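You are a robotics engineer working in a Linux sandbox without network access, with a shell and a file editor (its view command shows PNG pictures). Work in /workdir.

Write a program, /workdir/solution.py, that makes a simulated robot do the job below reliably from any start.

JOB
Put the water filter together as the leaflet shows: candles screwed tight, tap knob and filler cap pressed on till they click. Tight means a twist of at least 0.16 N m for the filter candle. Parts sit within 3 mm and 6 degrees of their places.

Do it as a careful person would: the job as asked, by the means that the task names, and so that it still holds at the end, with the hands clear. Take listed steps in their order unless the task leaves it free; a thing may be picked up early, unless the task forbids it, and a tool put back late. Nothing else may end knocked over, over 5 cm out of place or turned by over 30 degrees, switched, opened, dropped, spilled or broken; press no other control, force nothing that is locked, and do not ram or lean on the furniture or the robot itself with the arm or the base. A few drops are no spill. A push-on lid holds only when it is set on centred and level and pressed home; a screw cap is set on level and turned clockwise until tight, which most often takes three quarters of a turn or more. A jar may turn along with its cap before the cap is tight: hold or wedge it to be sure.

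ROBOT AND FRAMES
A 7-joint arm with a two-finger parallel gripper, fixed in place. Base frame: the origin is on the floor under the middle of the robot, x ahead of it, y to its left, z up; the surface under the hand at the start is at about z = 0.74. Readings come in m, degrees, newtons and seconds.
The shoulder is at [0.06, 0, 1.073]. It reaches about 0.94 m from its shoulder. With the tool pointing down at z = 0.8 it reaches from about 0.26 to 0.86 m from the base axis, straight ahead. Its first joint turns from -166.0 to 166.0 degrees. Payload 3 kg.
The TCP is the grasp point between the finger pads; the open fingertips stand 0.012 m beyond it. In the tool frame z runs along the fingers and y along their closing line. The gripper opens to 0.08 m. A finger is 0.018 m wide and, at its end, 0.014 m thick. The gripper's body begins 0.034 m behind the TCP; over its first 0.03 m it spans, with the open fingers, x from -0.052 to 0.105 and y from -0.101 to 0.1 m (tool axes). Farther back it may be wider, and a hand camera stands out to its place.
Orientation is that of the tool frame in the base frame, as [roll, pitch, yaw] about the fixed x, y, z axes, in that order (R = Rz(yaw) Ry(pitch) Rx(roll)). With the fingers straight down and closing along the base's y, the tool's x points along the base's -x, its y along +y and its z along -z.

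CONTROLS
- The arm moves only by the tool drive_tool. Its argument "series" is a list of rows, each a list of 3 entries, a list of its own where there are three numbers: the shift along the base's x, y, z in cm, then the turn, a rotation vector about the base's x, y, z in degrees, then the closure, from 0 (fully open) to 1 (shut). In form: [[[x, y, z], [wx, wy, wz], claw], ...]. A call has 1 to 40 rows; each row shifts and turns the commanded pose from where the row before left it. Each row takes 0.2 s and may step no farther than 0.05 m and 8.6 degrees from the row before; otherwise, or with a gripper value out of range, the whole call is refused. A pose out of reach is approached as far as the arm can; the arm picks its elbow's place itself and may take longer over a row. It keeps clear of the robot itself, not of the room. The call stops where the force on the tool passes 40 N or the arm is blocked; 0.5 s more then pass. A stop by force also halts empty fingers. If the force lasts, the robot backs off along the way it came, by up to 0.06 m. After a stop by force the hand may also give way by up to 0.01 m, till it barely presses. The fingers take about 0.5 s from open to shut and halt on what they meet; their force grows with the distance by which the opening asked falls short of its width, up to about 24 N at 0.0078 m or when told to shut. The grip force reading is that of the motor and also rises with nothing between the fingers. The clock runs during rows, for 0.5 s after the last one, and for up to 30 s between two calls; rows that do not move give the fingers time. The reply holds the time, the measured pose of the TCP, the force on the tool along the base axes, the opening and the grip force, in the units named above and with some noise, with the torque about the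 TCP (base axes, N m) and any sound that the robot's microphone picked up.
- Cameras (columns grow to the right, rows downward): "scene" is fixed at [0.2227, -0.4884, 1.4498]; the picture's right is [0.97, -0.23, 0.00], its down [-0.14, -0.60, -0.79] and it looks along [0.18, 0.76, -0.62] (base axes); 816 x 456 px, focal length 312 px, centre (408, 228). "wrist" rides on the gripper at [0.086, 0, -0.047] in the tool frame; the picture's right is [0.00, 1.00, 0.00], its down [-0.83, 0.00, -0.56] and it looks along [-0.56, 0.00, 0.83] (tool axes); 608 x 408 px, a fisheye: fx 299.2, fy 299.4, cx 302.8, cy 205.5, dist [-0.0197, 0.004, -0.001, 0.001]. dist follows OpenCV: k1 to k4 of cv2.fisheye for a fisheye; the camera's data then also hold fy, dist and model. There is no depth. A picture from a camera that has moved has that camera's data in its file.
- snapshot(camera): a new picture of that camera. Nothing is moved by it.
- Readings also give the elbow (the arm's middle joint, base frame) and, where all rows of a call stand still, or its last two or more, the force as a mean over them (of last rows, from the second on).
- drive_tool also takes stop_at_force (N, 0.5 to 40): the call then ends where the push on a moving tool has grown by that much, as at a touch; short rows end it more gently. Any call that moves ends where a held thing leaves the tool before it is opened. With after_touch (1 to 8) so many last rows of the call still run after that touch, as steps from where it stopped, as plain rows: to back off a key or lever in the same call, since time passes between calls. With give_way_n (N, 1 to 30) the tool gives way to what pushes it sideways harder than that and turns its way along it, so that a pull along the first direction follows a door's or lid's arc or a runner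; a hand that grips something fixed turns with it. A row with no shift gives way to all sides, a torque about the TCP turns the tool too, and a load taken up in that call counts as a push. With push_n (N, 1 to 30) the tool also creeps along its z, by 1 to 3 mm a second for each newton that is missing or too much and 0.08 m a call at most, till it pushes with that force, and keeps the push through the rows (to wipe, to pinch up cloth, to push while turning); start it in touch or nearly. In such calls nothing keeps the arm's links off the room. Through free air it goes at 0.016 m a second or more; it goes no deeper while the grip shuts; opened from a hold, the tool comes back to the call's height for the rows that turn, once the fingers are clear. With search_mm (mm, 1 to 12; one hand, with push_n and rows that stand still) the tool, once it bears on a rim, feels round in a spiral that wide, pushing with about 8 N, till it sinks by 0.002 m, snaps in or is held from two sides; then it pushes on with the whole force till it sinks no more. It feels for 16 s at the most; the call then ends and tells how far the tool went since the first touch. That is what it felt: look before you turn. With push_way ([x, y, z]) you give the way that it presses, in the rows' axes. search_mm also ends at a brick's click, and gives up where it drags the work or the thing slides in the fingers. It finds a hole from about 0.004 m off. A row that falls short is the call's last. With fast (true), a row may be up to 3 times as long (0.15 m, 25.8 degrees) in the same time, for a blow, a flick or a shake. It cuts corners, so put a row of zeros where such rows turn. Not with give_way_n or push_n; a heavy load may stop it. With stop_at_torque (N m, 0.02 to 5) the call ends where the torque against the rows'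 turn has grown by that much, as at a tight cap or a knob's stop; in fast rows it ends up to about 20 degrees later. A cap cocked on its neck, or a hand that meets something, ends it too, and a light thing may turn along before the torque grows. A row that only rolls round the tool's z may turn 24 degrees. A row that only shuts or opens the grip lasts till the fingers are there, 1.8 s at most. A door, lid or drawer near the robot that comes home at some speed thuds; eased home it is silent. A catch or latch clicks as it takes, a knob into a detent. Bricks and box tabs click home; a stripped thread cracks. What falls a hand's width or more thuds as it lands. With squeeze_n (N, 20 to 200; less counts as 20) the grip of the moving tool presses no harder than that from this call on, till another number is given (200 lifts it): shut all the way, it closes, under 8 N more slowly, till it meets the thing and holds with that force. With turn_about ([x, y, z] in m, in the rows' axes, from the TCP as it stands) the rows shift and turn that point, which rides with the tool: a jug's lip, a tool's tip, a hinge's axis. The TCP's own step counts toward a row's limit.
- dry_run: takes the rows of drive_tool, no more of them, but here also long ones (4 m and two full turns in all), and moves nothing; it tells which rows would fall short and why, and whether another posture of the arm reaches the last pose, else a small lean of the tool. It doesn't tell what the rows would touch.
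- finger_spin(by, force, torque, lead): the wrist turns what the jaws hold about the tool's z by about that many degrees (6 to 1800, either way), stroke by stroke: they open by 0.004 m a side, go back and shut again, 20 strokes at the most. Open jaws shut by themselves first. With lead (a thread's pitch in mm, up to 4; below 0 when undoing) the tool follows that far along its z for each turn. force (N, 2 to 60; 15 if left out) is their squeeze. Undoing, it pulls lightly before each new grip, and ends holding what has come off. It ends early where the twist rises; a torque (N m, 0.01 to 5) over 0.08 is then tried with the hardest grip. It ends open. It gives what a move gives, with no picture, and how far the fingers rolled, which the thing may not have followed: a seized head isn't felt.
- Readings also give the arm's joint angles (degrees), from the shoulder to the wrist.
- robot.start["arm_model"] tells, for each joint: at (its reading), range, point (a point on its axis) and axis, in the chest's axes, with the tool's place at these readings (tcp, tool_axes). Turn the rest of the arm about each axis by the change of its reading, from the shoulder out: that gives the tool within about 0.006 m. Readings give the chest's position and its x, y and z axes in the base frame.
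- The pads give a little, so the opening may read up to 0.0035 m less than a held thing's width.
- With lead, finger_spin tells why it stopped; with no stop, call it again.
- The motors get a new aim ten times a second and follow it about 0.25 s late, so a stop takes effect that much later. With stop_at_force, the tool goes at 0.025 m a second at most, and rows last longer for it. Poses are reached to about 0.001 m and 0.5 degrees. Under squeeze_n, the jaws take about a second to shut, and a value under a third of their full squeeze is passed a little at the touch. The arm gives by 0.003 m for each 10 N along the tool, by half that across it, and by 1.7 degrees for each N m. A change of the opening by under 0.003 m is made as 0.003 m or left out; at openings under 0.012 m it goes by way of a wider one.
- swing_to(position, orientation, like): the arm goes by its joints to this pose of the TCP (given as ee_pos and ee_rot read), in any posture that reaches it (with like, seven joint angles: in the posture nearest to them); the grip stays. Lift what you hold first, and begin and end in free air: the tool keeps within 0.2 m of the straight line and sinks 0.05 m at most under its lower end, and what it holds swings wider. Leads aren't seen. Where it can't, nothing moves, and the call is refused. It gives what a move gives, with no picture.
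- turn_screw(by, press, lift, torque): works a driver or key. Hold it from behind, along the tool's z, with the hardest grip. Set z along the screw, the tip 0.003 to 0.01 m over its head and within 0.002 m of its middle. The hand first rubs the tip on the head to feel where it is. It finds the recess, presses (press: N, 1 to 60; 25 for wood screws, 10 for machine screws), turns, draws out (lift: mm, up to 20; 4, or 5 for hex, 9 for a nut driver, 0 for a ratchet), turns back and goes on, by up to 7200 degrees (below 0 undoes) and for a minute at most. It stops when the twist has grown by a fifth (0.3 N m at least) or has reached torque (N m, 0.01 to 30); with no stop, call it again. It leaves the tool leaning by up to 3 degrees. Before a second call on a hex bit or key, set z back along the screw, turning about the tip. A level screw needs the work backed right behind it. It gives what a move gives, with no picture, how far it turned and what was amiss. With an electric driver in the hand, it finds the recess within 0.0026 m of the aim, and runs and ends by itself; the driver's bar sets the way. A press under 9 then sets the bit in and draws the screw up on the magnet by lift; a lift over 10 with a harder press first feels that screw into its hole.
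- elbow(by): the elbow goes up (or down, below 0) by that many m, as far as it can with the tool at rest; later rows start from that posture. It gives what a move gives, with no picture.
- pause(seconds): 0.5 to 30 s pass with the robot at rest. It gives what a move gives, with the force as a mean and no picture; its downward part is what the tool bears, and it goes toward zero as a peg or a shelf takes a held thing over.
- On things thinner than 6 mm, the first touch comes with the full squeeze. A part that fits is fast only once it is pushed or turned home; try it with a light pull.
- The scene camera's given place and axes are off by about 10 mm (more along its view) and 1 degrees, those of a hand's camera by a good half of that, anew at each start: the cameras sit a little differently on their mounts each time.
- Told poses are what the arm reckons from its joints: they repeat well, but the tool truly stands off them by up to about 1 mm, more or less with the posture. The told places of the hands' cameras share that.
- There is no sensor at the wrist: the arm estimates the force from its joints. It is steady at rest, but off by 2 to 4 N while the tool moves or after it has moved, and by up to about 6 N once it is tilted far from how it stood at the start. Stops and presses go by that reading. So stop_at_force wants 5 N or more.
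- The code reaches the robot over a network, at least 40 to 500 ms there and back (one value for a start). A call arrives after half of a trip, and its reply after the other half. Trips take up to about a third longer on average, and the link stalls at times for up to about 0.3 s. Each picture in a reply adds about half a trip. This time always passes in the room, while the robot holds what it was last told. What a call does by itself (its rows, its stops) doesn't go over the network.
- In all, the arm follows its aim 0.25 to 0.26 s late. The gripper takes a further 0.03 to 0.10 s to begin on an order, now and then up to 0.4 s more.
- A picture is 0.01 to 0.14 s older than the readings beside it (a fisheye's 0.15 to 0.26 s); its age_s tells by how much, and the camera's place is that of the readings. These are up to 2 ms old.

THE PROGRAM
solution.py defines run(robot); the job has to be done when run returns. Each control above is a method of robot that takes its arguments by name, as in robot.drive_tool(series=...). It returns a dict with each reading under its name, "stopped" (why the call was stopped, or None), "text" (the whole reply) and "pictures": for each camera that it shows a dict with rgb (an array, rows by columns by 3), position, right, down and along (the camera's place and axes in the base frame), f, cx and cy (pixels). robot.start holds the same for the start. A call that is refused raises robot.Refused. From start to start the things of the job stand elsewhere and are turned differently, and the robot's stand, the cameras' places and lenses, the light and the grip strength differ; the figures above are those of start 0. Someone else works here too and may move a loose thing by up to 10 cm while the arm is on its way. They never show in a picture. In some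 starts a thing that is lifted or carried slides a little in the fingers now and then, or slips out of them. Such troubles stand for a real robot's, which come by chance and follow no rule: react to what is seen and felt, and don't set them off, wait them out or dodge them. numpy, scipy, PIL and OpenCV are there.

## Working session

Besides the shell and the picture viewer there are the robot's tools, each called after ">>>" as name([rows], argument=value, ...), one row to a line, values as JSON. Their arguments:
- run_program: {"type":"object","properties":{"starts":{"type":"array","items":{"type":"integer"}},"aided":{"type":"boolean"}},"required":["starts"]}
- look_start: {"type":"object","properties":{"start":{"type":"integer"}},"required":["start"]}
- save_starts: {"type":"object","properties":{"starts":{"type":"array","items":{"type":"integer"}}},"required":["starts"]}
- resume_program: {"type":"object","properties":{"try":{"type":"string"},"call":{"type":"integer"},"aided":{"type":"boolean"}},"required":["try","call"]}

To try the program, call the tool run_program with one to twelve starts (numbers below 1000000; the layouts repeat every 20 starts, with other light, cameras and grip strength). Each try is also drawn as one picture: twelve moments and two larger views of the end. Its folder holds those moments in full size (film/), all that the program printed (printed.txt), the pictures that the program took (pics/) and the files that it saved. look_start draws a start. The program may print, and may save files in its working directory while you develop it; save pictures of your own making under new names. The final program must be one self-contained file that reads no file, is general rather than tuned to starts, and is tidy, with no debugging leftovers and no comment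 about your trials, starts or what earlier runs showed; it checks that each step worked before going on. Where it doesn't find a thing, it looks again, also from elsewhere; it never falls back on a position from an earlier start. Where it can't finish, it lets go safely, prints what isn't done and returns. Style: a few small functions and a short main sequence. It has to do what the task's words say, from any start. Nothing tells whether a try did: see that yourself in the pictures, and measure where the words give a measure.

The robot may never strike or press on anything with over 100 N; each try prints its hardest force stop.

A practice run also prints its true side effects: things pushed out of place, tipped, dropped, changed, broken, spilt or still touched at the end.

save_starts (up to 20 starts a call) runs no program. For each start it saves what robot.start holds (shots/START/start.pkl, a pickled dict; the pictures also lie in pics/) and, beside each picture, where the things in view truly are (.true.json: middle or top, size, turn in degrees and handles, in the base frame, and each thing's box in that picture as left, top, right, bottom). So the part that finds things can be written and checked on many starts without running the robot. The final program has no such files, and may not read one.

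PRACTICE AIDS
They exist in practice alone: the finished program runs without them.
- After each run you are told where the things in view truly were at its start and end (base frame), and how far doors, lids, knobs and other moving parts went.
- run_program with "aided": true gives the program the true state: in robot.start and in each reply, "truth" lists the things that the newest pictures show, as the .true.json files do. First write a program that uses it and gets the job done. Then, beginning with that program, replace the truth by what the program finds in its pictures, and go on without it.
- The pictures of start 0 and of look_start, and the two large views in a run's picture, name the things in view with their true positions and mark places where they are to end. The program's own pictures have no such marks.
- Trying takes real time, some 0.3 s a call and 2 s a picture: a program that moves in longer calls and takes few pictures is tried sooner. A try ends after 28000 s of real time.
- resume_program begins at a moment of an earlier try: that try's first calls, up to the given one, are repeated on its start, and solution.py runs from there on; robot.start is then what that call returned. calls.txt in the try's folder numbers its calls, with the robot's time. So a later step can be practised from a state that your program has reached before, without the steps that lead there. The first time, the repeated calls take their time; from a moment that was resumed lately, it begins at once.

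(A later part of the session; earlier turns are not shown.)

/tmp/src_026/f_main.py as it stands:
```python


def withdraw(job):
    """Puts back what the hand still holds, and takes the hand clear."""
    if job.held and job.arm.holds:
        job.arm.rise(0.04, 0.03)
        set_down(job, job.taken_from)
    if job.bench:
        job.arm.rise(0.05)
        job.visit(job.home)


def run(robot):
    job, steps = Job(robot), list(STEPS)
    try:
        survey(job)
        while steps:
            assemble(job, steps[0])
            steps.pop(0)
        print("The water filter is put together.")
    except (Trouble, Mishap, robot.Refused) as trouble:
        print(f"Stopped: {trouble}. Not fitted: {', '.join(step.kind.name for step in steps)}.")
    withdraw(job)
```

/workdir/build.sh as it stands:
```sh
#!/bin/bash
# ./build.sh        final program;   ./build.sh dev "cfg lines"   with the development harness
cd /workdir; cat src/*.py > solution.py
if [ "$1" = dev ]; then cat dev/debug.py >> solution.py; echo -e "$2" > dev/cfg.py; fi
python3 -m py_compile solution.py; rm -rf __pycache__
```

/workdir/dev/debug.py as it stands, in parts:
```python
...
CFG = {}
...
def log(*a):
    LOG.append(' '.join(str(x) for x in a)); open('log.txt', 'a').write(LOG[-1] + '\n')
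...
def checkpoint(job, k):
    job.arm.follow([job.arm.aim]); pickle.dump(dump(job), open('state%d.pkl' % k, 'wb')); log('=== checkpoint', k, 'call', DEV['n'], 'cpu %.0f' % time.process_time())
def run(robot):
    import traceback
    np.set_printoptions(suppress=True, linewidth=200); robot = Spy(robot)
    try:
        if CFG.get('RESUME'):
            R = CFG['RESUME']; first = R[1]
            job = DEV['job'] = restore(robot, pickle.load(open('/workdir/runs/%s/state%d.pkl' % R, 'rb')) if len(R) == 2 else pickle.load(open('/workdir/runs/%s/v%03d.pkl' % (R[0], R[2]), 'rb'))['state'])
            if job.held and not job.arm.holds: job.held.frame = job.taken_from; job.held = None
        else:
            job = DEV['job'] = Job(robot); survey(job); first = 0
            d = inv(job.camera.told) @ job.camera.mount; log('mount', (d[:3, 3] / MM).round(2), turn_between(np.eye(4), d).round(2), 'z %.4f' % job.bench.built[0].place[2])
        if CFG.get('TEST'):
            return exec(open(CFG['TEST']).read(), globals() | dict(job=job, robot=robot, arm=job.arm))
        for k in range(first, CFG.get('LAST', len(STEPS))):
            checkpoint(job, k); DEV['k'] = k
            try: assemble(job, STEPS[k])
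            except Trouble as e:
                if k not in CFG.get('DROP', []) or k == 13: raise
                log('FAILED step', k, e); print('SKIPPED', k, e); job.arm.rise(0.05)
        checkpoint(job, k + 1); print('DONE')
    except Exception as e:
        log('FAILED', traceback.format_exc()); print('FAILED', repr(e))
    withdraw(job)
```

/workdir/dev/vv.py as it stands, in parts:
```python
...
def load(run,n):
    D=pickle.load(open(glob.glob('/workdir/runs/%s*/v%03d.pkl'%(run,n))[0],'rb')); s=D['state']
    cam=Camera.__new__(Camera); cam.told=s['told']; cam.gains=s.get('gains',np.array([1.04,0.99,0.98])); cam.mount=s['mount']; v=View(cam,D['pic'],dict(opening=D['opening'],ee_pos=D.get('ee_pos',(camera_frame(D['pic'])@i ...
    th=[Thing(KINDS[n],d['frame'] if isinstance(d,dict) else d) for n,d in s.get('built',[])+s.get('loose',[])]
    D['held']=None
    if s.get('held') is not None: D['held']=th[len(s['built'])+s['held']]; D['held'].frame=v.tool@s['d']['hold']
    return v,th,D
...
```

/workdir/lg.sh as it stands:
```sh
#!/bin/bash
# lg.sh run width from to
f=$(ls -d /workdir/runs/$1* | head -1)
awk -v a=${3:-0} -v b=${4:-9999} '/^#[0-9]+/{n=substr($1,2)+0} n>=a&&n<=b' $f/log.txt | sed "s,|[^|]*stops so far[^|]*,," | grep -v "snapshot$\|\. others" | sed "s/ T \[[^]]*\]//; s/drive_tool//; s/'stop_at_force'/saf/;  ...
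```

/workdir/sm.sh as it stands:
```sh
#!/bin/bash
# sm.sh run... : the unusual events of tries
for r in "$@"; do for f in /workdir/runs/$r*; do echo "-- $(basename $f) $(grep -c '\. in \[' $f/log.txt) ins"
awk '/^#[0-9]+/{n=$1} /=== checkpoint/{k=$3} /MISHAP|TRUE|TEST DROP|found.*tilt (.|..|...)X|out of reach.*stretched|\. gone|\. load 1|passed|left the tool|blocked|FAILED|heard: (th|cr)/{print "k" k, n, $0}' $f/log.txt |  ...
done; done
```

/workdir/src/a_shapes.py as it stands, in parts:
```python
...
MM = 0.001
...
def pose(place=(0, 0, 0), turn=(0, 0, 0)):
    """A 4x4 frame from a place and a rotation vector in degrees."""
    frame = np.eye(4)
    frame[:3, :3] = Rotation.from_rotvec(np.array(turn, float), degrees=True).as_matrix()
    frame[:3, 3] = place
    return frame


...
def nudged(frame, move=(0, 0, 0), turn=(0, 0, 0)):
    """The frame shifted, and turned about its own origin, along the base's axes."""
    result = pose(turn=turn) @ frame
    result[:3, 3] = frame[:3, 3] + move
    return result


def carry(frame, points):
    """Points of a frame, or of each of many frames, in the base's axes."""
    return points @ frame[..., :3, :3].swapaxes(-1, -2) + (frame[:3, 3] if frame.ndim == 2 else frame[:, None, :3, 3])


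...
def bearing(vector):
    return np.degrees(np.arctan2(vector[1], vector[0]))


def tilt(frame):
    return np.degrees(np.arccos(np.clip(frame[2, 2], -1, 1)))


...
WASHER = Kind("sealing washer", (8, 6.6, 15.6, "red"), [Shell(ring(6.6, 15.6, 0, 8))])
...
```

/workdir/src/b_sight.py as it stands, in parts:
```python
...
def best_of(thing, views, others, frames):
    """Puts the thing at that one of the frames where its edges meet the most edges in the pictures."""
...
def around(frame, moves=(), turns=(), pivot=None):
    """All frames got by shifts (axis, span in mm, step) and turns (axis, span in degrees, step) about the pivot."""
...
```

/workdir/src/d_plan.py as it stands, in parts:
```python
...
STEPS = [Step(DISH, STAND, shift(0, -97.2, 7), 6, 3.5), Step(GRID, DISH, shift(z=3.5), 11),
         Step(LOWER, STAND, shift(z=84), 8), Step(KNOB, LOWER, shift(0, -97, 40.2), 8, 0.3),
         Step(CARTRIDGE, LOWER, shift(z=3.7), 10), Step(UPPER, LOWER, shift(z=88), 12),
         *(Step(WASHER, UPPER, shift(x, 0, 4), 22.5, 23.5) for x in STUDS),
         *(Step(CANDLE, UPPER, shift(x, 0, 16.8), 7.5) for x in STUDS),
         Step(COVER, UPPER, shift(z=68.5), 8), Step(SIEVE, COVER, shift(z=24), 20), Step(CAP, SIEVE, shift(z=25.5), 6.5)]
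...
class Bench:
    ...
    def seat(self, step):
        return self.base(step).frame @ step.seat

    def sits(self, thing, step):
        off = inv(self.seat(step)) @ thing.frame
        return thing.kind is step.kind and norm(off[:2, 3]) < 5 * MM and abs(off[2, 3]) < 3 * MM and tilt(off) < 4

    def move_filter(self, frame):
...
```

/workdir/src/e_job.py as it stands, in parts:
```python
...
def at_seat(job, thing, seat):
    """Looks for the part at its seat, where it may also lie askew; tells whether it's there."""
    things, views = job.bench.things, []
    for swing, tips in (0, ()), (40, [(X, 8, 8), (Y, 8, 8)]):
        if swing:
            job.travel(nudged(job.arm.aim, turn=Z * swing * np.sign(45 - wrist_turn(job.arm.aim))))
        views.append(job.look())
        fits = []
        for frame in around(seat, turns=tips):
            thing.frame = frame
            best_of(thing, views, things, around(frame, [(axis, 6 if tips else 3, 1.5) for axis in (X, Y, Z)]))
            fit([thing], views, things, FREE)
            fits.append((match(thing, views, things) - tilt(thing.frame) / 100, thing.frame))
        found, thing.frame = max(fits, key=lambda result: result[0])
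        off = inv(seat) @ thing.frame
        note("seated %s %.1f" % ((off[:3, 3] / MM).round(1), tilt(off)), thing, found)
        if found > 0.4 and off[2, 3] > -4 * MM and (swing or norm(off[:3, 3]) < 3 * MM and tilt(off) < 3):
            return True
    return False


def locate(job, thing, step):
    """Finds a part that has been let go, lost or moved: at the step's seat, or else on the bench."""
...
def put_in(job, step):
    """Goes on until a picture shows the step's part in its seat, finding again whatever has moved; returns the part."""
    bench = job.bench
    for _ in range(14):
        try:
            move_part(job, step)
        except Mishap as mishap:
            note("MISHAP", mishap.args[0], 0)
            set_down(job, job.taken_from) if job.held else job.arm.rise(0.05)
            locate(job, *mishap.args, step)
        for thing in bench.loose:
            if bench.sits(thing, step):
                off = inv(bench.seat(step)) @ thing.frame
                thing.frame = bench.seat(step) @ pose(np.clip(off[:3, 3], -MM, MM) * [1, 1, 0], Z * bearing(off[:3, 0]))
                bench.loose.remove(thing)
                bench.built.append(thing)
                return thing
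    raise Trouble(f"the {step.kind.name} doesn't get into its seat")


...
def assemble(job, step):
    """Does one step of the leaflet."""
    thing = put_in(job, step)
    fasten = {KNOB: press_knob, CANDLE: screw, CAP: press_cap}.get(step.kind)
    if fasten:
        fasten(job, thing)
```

View /workdir/pics/m.png

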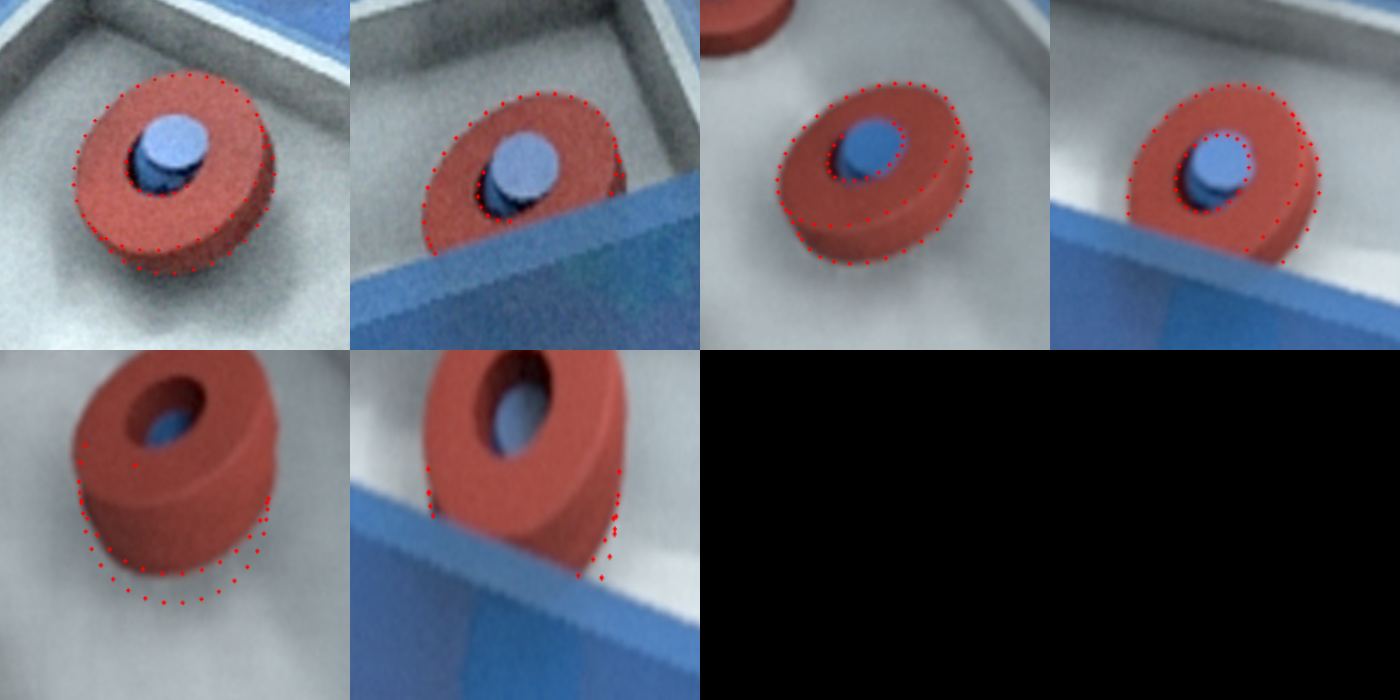

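```bash
cd /workdir; python3 - <<'E'
p='src/d_plan.py'; s=open(p).read()
s=s.replace('''        off = inv(self.seat(step)) @ thing.frame
        return thing.kind is step.kind and norm(off[:2, 3]) < 5 * MM and abs(off[2, 3]) < 3 * MM and tilt(off) < 4
''','''        """Whether the thing is in the step's seat. A washer may hang askew on its stud: its candle will press it level."""
        off = inv(self.seat(step)) @ thing.frame
        level = abs(off[2, 3]) < 3 * MM and tilt(off) < 4
        return thing.kind is step.kind and norm(off[:2, 3]) < 5 * MM and (level or step.kind is WASHER)

    def build_in(self, thing, step):
        off = inv(self.seat(step)) @ thing.frame
        if tilt(off) < 4:
            thing.frame = self.seat(step) @ pose(np.clip(off[:3, 3], -MM, MM) * [1, 1, 0], Z * bearing(off[:3, 0]))
        self.loose.remove(thing)
        self.built.append(thing)

    def next_step(self, steps):
        """The leaflet's next step; of the candles, one whose washer hangs askew goes first."""
        alike = [step for step in steps if step.kind is steps[0].kind]
        askew = [thing.place for thing in self.built if tilt(thing.frame) > 4]
        return max(alike, key=lambda step: any(norm(self.seat(step)[:3, 3] - place) < 0.02 for place in askew))
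''')
open(p,'w').write(s)
p='src/e_job.py'; s=open(p).read()
s=s.replace('''                off = inv(bench.seat(step)) @ thing.frame
                thing.frame = bench.seat(step) @ pose(np.clip(off[:3, 3], -MM, MM) * [1, 1, 0], Z * bearing(off[:3, 0]))
                bench.loose.remove(thing)
                bench.built.append(thing)
''','''                bench.build_in(thing, step)
''')
s=s.replace('''    for swing, tips in (0, ()), (40, [(X, 8, 8), (Y, 8, 8)]):
''','''    for swing, tip in (0, 0), (40, 24 if thing.kind is WASHER else 8):
''')
s=s.replace('''        for frame in around(seat, turns=tips):
            thing.frame = frame
            best_of(thing, views, things, around(frame, [(axis, 6 if tips else 3, 1.5) for axis in (X, Y, Z)]))
''','''        for frame in around(seat, turns=[(X, tip, 8), (Y, tip, 8)]):
            thing.frame = nudged(frame, Z * (seat[2, 3] - carry(frame, thing.kind.cloud)[:, 2].min()))
            best_of(thing, views, things, around(thing.frame, [(axis, 6 if tip else 3, 1.5) for axis in (X, Y, Z)]))
''')
open(p,'w').write(s)
p='src/f_main.py'; s=open(p).read()
s=s.replace('''            assemble(job, steps[0])
            steps.pop(0)
''','''            step = job.bench.next_step(steps)
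            assemble(job, step)
            steps.remove(step)
''')
open(p,'w').write(s)
p='dev/debug.py'; s=open(p).read()
s=s.replace('''        for k in range(first, CFG.get('LAST', len(STEPS))):
            checkpoint(job, k); DEV['k'] = k
            try: assemble(job, STEPS[k])
''','''        steps = list(STEPS[first:]); exec(CFG.get('PRE', ''), globals() | dict(job=job, steps=steps))
        for k in range(len(STEPS) - len(steps), CFG.get('LAST', len(STEPS))):
            checkpoint(job, k); DEV['k'] = k; step = job.bench.next_step(steps); steps.remove(step)
            try: assemble(job, step)
''')
open(p,'w').write(s)
E
cat > dev/pre1.py <<'E'
step=steps.pop(0); seat=job.bench.seat(step); t=min(job.bench.loose,key=lambda t:norm(t.place-seat[:3,3]))
locate(job,t,step); log('sits',job.bench.sits(t,step)); job.bench.build_in(t,step)
E
./build.sh dev "RESUME=('030_start63',8,214)\nPRE=open('/workdir/dev/pre1.py').read()\nLAST=10"
```

```text
(no output)
```

>>> resume_program(try="030_start63", call=214, aided=true)

```text
start 63: the program ran to its end; ended at 629 s after 29 calls; force stops 0; side effects: none; picture: runs/037_start63/film.png
truly, at the start (base frame, m): drip dish middle [0.31, 0.455, 0.747], turned -48.0 degrees; drip grid middle [0.415, 0.399, 0.749], turned -50.0 degrees; clear lower tank middle [0.211, 0.692, 0.79], turned -41.0 degrees; mineral cartridge middle [0.274, 0.551, 0.778], turned -54.0 degrees; blue upper tank middle [0.437, 0.819, 0.778], turned -40.0 degrees; red sealing washer middle [0.554, 0.347, 0.744], turned -65.0 degrees; red sealing washer middle [0.607, 0.31, 0.744], turned -44.0 degrees; red sealing washer middle [0.693, 0.231, 0.744], turned -23.0 degrees; filter cover middle [0.782, 0.422, 0.762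], turned -56.0 degrees; green filler sieve middle [0.484, 0.311, 0.755], turned -44.0 degrees; blue tap knob middle [0.664, 0.185, 0.749], turned -39.0 degrees; filter candle middle [0.573, 0.415, 0.777], turned -30.0 degrees; filter candle middle [0.66, 0.369, 0.777], turned -44.0 degrees; filter candle middle [0.733, 0.275, 0.777], turned -33.0 degrees; blue filler cap middle [0.557, 0.235, 0.754], turned -52.0 degrees; filter stand middle [0.488, 0.545, 0.785], turned -45.0 degrees
truly, at the end (base frame, m): drip dish middle [0.447, 0.504, 0.754], turned -45.0 degrees; drip grid middle [0.447, 0.504, 0.76], turned -45.0 degrees; clear lower tank middle [0.494, 0.551, 0.874], turned -45.0 degrees; mineral cartridge middle [0.515, 0.572, 0.866], turned -74.0 degrees; blue upper tank middle [0.515, 0.572, 0.95], turned -44.0 degrees; filter cover middle [0.782, 0.422, 0.762], turned -56.0 degrees; green filler sieve middle [0.484, 0.311, 0.755], turned -44.0 degrees; blue tap knob middle [0.447, 0.503, 0.871], turned 82.0 degrees; filter candle middle [0.175, 0.657, 0.777], turned 10.0 degrees; filter candle middle [0.472, 0.614, 0.961], turned -25.0 degrees; filter candle middle [0.733, 0.275, 0.777], turned -33.0 degrees; blue filler cap middle [0.557, 0.235, 0.754], turned -52.0 degrees; filter stand middle [0.488, 0.545, 0.785], turned -45.0 degrees
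DONE
```

```bash
cd /workdir; ./lg.sh 037_start63 170 | grep -v "confirm\|joint" | sed -E "s/ yaw [-0-9.]+//; s/ H \[[^]]*\]//" | head -12;  python3 -c "
import pickle,glob
for f in sorted(glob.glob('/workdir/runs/037_start63/v*.pkl')):
    D=pickle.load(open(f,'rb')); print(f[-8:],[(t['centre'],t['tilt']) for t in D['truth'] if 'washer' in t['name']])"|tail -3
```

```text
 . seated [-0.8 0.2 1.9] 0.9 washer m0.44 S [59.3 0.2 177.9] up [-0.9 -0.3] err [0.8 -0.4 -8.4] tilt 21
sits True
#216 {} t481 p [0.5583, 0.5299, 1.0035] F [-0.1, -0.1, -2.7] o35.7 
=== checkpoint 9 call 216 cpu 1
#217 {} t488 p [0.2417, 0.5309, 0.8839] F [-0.2, -0.2, 0.2] o44.7 
#219 {saf: 6} t493 p [0.2384, 0.5292, 0.8119] F [-1.4, 0.6, -1.4] o44.7 
#221 {} t496 p [0.2386, 0.5294, 0.812] F [-1.0, 0.4, -0.6] o23.2 
#222 {} t498 p [0.238, 0.5301, 0.8414] F [0.9, 2.1, -0.1] o23.2 
 . load 0 1.5 px 0.00 candle m0.68 S [-165.9 -226.8 30.] up [-0.6 0.8] err [0.2 0.1 -1.4] tilt 0
#224 {} t504 p [0.4747, 0.6168, 1.0323] F [0.0, 1.2, 0.4] o23.2 
 . load 0 0.0 px 0.00 candle m0.65 S [-60.9 3.1 220.8] up [0. -0.2] err [-0.1 -0.5 -1.5] tilt 1
 . base tank m0.87 S [-0.6 -1. 172.] up [-0. -0.] err [-0.3 -0.9 -1.4] tilt 0
v228.pkl [([0.515, 0.571, 0.92], 0), ([0.472, 0.614, 0.92], 0), ([0.557, 0.53, 0.929], 21)]
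v232.pkl [([0.515, 0.57, 0.92], 0), ([0.472, 0.613, 0.92], 0), ([0.558, 0.529, 0.929], 20)]
v240.pkl [([0.515, 0.571, 0.92], 0), ([0.472, 0.614, 0.92], 0), ([0.559, 0.53, 0.92], 0)]
```

```bash
cd /workdir; python3 - <<'E'
p='src/e_job.py'; s=open(p).read()
s=s.replace('''        if found > 0.4 and off[2, 3] > -4 * MM and (swing or norm(off[:3, 3]) < 3 * MM and tilt(off) < 3):
            return True
    return False
''','''        if found > 0.52 and norm(off[:3, 3]) < 3 * MM and tilt(off) < 3:
            break
    return found > 0.4 and off[2, 3] > -4 * MM
''')
open(p,'w').write(s)
E
./build.sh dev "RESUME=('030_start63',8,214)\nPRE=open('/workdir/dev/pre1.py').read()\nLAST=10"
```

```text
(no output)
```

>>> resume_program(try="030_start63", call=214, aided=true)

```text
start 63: the program ran to its end; ended at 622 s after 30 calls; force stops 0; side effects: none; picture: runs/038_start63/film.png
truly, at the start (base frame, m): drip dish middle [0.31, 0.455, 0.747], turned -48.0 degrees; drip grid middle [0.415, 0.399, 0.749], turned -50.0 degrees; clear lower tank middle [0.211, 0.692, 0.79], turned -41.0 degrees; mineral cartridge middle [0.274, 0.551, 0.778], turned -54.0 degrees; blue upper tank middle [0.437, 0.819, 0.778], turned -40.0 degrees; red sealing washer middle [0.554, 0.347, 0.744], turned -65.0 degrees; red sealing washer middle [0.607, 0.31, 0.744], turned -44.0 degrees; red sealing washer middle [0.693, 0.231, 0.744], turned -23.0 degrees; filter cover middle [0.782, 0.422, 0.762], turned -56.0 degrees; green filler sieve middle [0.484, 0.311, 0.755], turned -44.0 degrees; blue tap knob middle [0.664, 0.185, 0.749], turned -39.0 degrees; filter candle middle [0.573, 0.415, 0.777], turned -30.0 degrees; filter candle middle [0.66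, 0.369, 0.777], turned -44.0 degrees; filter candle middle [0.733, 0.275, 0.777], turned -33.0 degrees; blue filler cap middle [0.557, 0.235, 0.754], turned -52.0 degrees; filter stand middle [0.488, 0.545, 0.785], turned -45.0 degrees
truly, at the end (base frame, m): drip dish middle [0.447, 0.504, 0.754], turned -45.0 degrees; drip grid middle [0.447, 0.504, 0.76], turned -45.0 degrees; clear lower tank middle [0.494, 0.551, 0.874], turned -45.0 degrees; mineral cartridge middle [0.515, 0.572, 0.866], turned -74.0 degrees; blue upper tank middle [0.515, 0.571, 0.95], turned -45.0 degrees; filter cover middle [0.782, 0.422, 0.762], turned -56.0 degrees; green filler sieve middle [0.484, 0.311, 0.755], turned -44.0 degrees; blue tap knob middle [0.446, 0.503, 0.871], turned 81.0 degrees; filter candle middle [0.175, 0.657, 0.777], turned 10.0 degrees; filter candle middle [0.558, 0.529, 0.961], turned -32.0 degrees; filter candle middle [0.733, 0.275, 0.777], turned -33.0 degrees; blue filler cap middle [0.557, 0.235, 0.754], turned -52.0 degrees; filter stand middle [0.488, 0.545, 0.785], turned -45.0 degrees
DONE
```

```bash
cd /workdir; r=$(ls -d runs/*_start63 | tail -1 | xargs basename); ./lg.sh $r 170 | grep -v "confirm\|joint" | sed -E "s/ yaw [-0-9.]+//; s/ H \[[^]]*\]//" | sed -n '1,4p;12,40p';  python3 -c "
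import pickle,glob
for f in sorted(glob.glob('/workdir/runs/$r/v*.pkl')):
    D=pickle.load(open(f,'rb')); print(f[-8:],[(t['centre'],t['tilt']) for t in D['truth'] if 'washer' in t['name']])"|tail -3
```

```text
 . seated [1.7 2.5 2.8] 0.9 washer m0.46 S [61.7 2.6 178.8] up [-0.7 0.6] err [4.2 -0.5 -7.5] tilt 21
#216 {} t483 p [0.5585, 0.5294, 1.0031] F [-1.3, 1.8, 0.8] o35.7 
 . seated [0.6 -1.1 9.3] 20.0 washer m0.74 S [60.6 -1. 185.3] up [-14.7 12.9] err [0.8 -1. -1.3] tilt 21
sits True
#226 {} t508 p [0.5611, 0.5294, 1.0325] F [0.1, -0.2, -0.8] o23.2 
 . load 0 0.1 px 0.00 candle m0.68 S [60.8 3.4 221.] up [-0.1 -0.] err [0.1 -0.3 -1.4] tilt 1
 . base tank m0.78 S [-0.6 -0.4 172.] up [-0. -0.] err [0. -0.6 -1.4] tilt 0
#228 {saf: 6} t512 p [0.5569, 0.5285, 1.0098] F [-0.4, 1.5, -0.8] o23.2 
#229 {saf: 6} t514 p [0.5579, 0.5282, 1.0099] F [-0.4, 0.1, -1.0] o23.2 
 . load 0 0.1 px 0.00 candle m0.69 S [59.4 0.3 198.5] up [-0. -0.1] err [-0.1 -0.5 -0.9] tilt 1
#231 {saf: 5} t517 p [0.5575, 0.5278, 1.0009] F [-0.6, 1.6, 1.9] o23.2  5: FORCE
 . in [-0.2 -0.1 0.6] candle m0.00 S [59.1 -0.6 189.4] up [0.1 0.2] err [0.3 0.1 -0.9] tilt 0
#232 {} t518 p [0.5574, 0.5278, 1.0009] F [-0.6, 0.4, 1.5] o29.3 
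#233 {} t520 p [0.5574, 0.5279, 1.0509] F [-0.8, 0.8, -1.2] o29.3 
 . seated [0.3 -0.4 0.7] 0.1 candle m0.67 S [59.7 -0.5 189.6] up [-0.1 -0.1] err [0.5 -0.3 -0.8] tilt 0
#235 {} t523 p [0.5577, 0.5281, 1.0307] F [-1.4, 2.1, -0.3] o40.2 
#236 {saf: 6} t526 p [0.5574, 0.5289, 1.0004] F [-0.3, 0.1, 0.9] o40.2 
#237 finger_spin {'by': 1440, 'force': 24, 'torque': 0.26, 'lead': 1.6} t589 p [0.5573, 0.5281, 0.9964] F [-1.1, -0.6, -0.9] o37.4 |fingers rolled: 1060.0|strokes: 7
#238 finger_spin {'by': 1440, 'force': 24, 'torque': 0.26, 'lead': 1.6} t611 p [0.5572, 0.5284, 0.9964] F [0.4, 0.8, -1.2] o36.7 |fingers rolled: 28.0|strokes: 2|stopped:
#239 {} t612 p [0.5571, 0.5285, 0.9964] F [0.3, 1.5, -1.0] o42.8 
#240 {} t614 p [0.5571, 0.5279, 1.0466] F [-1.0, 1.2, -1.2] o42.8 
 . seated [1. -0.2 0.3] 0.4 candle m0.72 S [60.6 -0.7 184.3] up [-0.4 -0.1] err [-0.1 -0.9 -1.] tilt 0
#242 {} t616 p [0.5571, 0.5279, 1.0465] F [-0.8, 1.2, -1.2] o42.8 
=== checkpoint 10 call 242 cpu 3
#243 {} t618 p [0.5574, 0.528, 1.0965] F [-0.4, 1.4, 0.6] o42.8 
#244 {} t622 p [0.3396, 0.4443, 1.0697] F [-1.0, 0.3, -0.5] o79.8 
v230.pkl [([0.515, 0.571, 0.92], 0), ([0.472, 0.614, 0.92], 0), ([0.558, 0.529, 0.92], 0)]
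v234.pkl [([0.515, 0.571, 0.92], 0), ([0.472, 0.614, 0.92], 0), ([0.558, 0.529, 0.92], 0)]
v241.pkl [([0.515, 0.57, 0.92], 0), ([0.473, 0.614, 0.92], 0)]
```

```bash
cd /workdir; W=120 N=8 ./sm.sh 030 | grep -v "load 1"; grep -h "fingers rolled" runs/030*/log.txt | sed -E 's/.*fingers rolled: ([0-9.]+).strokes: ([0-9]+)(.*)/\1 \2 \3/' | cut -c1-70 | awk '{k=($1>900?"big":($1<30?"small":$1)); $1=k; print}' | sort | uniq -c
```

```text
-- 030_start58 15 ins
k0 #26 . MISHAP dish m0.00 S [-59.8 -195.1 0.] H [-7.6 38.6 20.7] err [-0.6 50. -0.7] tilt 0
-- 030_start59 0 ins
k #22 FAILED Traceback (most recent call last):
-- 030_start60 15 ins
k8 #195 #195 {} t386 p [0.6426, 0.2705, 0.7566] F [-1.3, 0.8, 2.0] o29.5 |stopped in row 3: the held thing left the tool
-- 030_start61 16 ins
k14 #338 FAILED Traceback (most recent call last):
-- 030_start62 16 ins
k0 #25 . MISHAP dish m0.00 S [-87.2 -197.2 0.] H [-7.2 38.3 21.2] err [75. -63. -0.5] tilt 0
-- 030_start63 9 ins
k3 #84 . TRUE SLIDE blue tap knob [-1.3 -1.2 -1.1] tilt 0 at [0.446 0.5 0.908]
k8 #243 FAILED Traceback (most recent call last):
-- 030_start64 9 ins
k4 #107 . MISHAP cartridge m0.00 S [-145.5 -219.2 -0.] H [-1. 0.5 147.5] err [79.3 -54.1 -0.6] tilt 0
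k5 #156 . TRUE SLIDE blue upper tank [1. 0.2 6.9] tilt 0 at [0.515 0.574 0.983]
k7 #246 FAILED Traceback (most recent call last):
-- 030_start65 15 ins
k1 #43 . MISHAP grid m0.00 S [83.4 -188.7 0.] H [-9.8 0.5 27.7] err [74.4 -0.3 0.4] tilt 0
-- 030_start66 5 ins
k3 #101 FAILED Traceback (most recent call last):
-- 030_start67 15 ins
k7 #167 . TRUE SLIDE red sealing washer [-2.2 0.8 0.3] tilt 1 at [0.518 0.57 0.968]
k8 #184 . TRUE SLIDE red sealing washer [2.4 1.4 0.2] tilt 1 at [0.559 0.53 0.968]
k11 #252 . TRUE SLIDE filter candle [-2.3 0.1 -0.1] tilt 0 at [0.557 0.528 1.001]
-- 030_start68 15 ins
k4 #107 . MISHAP cartridge m0.00 S [-153.2 -128.3 -0.] H [0.3 0.4 73.2] err [2.5 -100.2 0.3] tilt 0
-- 030_start69 15 ins
k5 #155 #155 {} t352 p [0.8055, 0.2744, 0.8315] F [-0.3, 0.2, 0.6] o0.0 |stopped in row 6: the held thing left the tool;
k5 #156 . MISHAP tank m0.00 S [-239.6 82.7 31.1] H [0.1 -46.6 61.3] err [-0.2 0.2 30.] tilt 0
k6 #186 #186 {} t423 p [0.5566, 0.1881, 0.7561] F [0.5, 0.5, 0.9] o28.5 |stopped in row 3: the held thing left the tool;
k9 #241 #241 {} t536 p [0.5875, 0.3399, 0.8421] F [-0.4, -1.5, 0.2] o0.0 |stopped in row 6: the held thing left the tool
k9 #242 . MISHAP candle m0.00 S [-300.4 -181.5 29.4] H [-0. -0. 73.8] err [-4.5 -1.9 25.3] tilt 9
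      2 31.0 2 |stopped: the twist at the wrist rose to the torque asked for
     12 32.0 2 |stopped: the twist at the wrist rose to the torque asked for
      1 41.0 2 |stopped: the twist at the wrist rose to the torque asked for
      1 42.0 2 |stopped: the twist at the wrist rose to the torque asked for
     24 big 7
     24 small 2 |stopped: the twist at the wrist rose to the torque asked for
```

```bash
cd /workdir; ./build.sh dev ""; cp -r src /tmp/src_039
```

```text
(no output)
```

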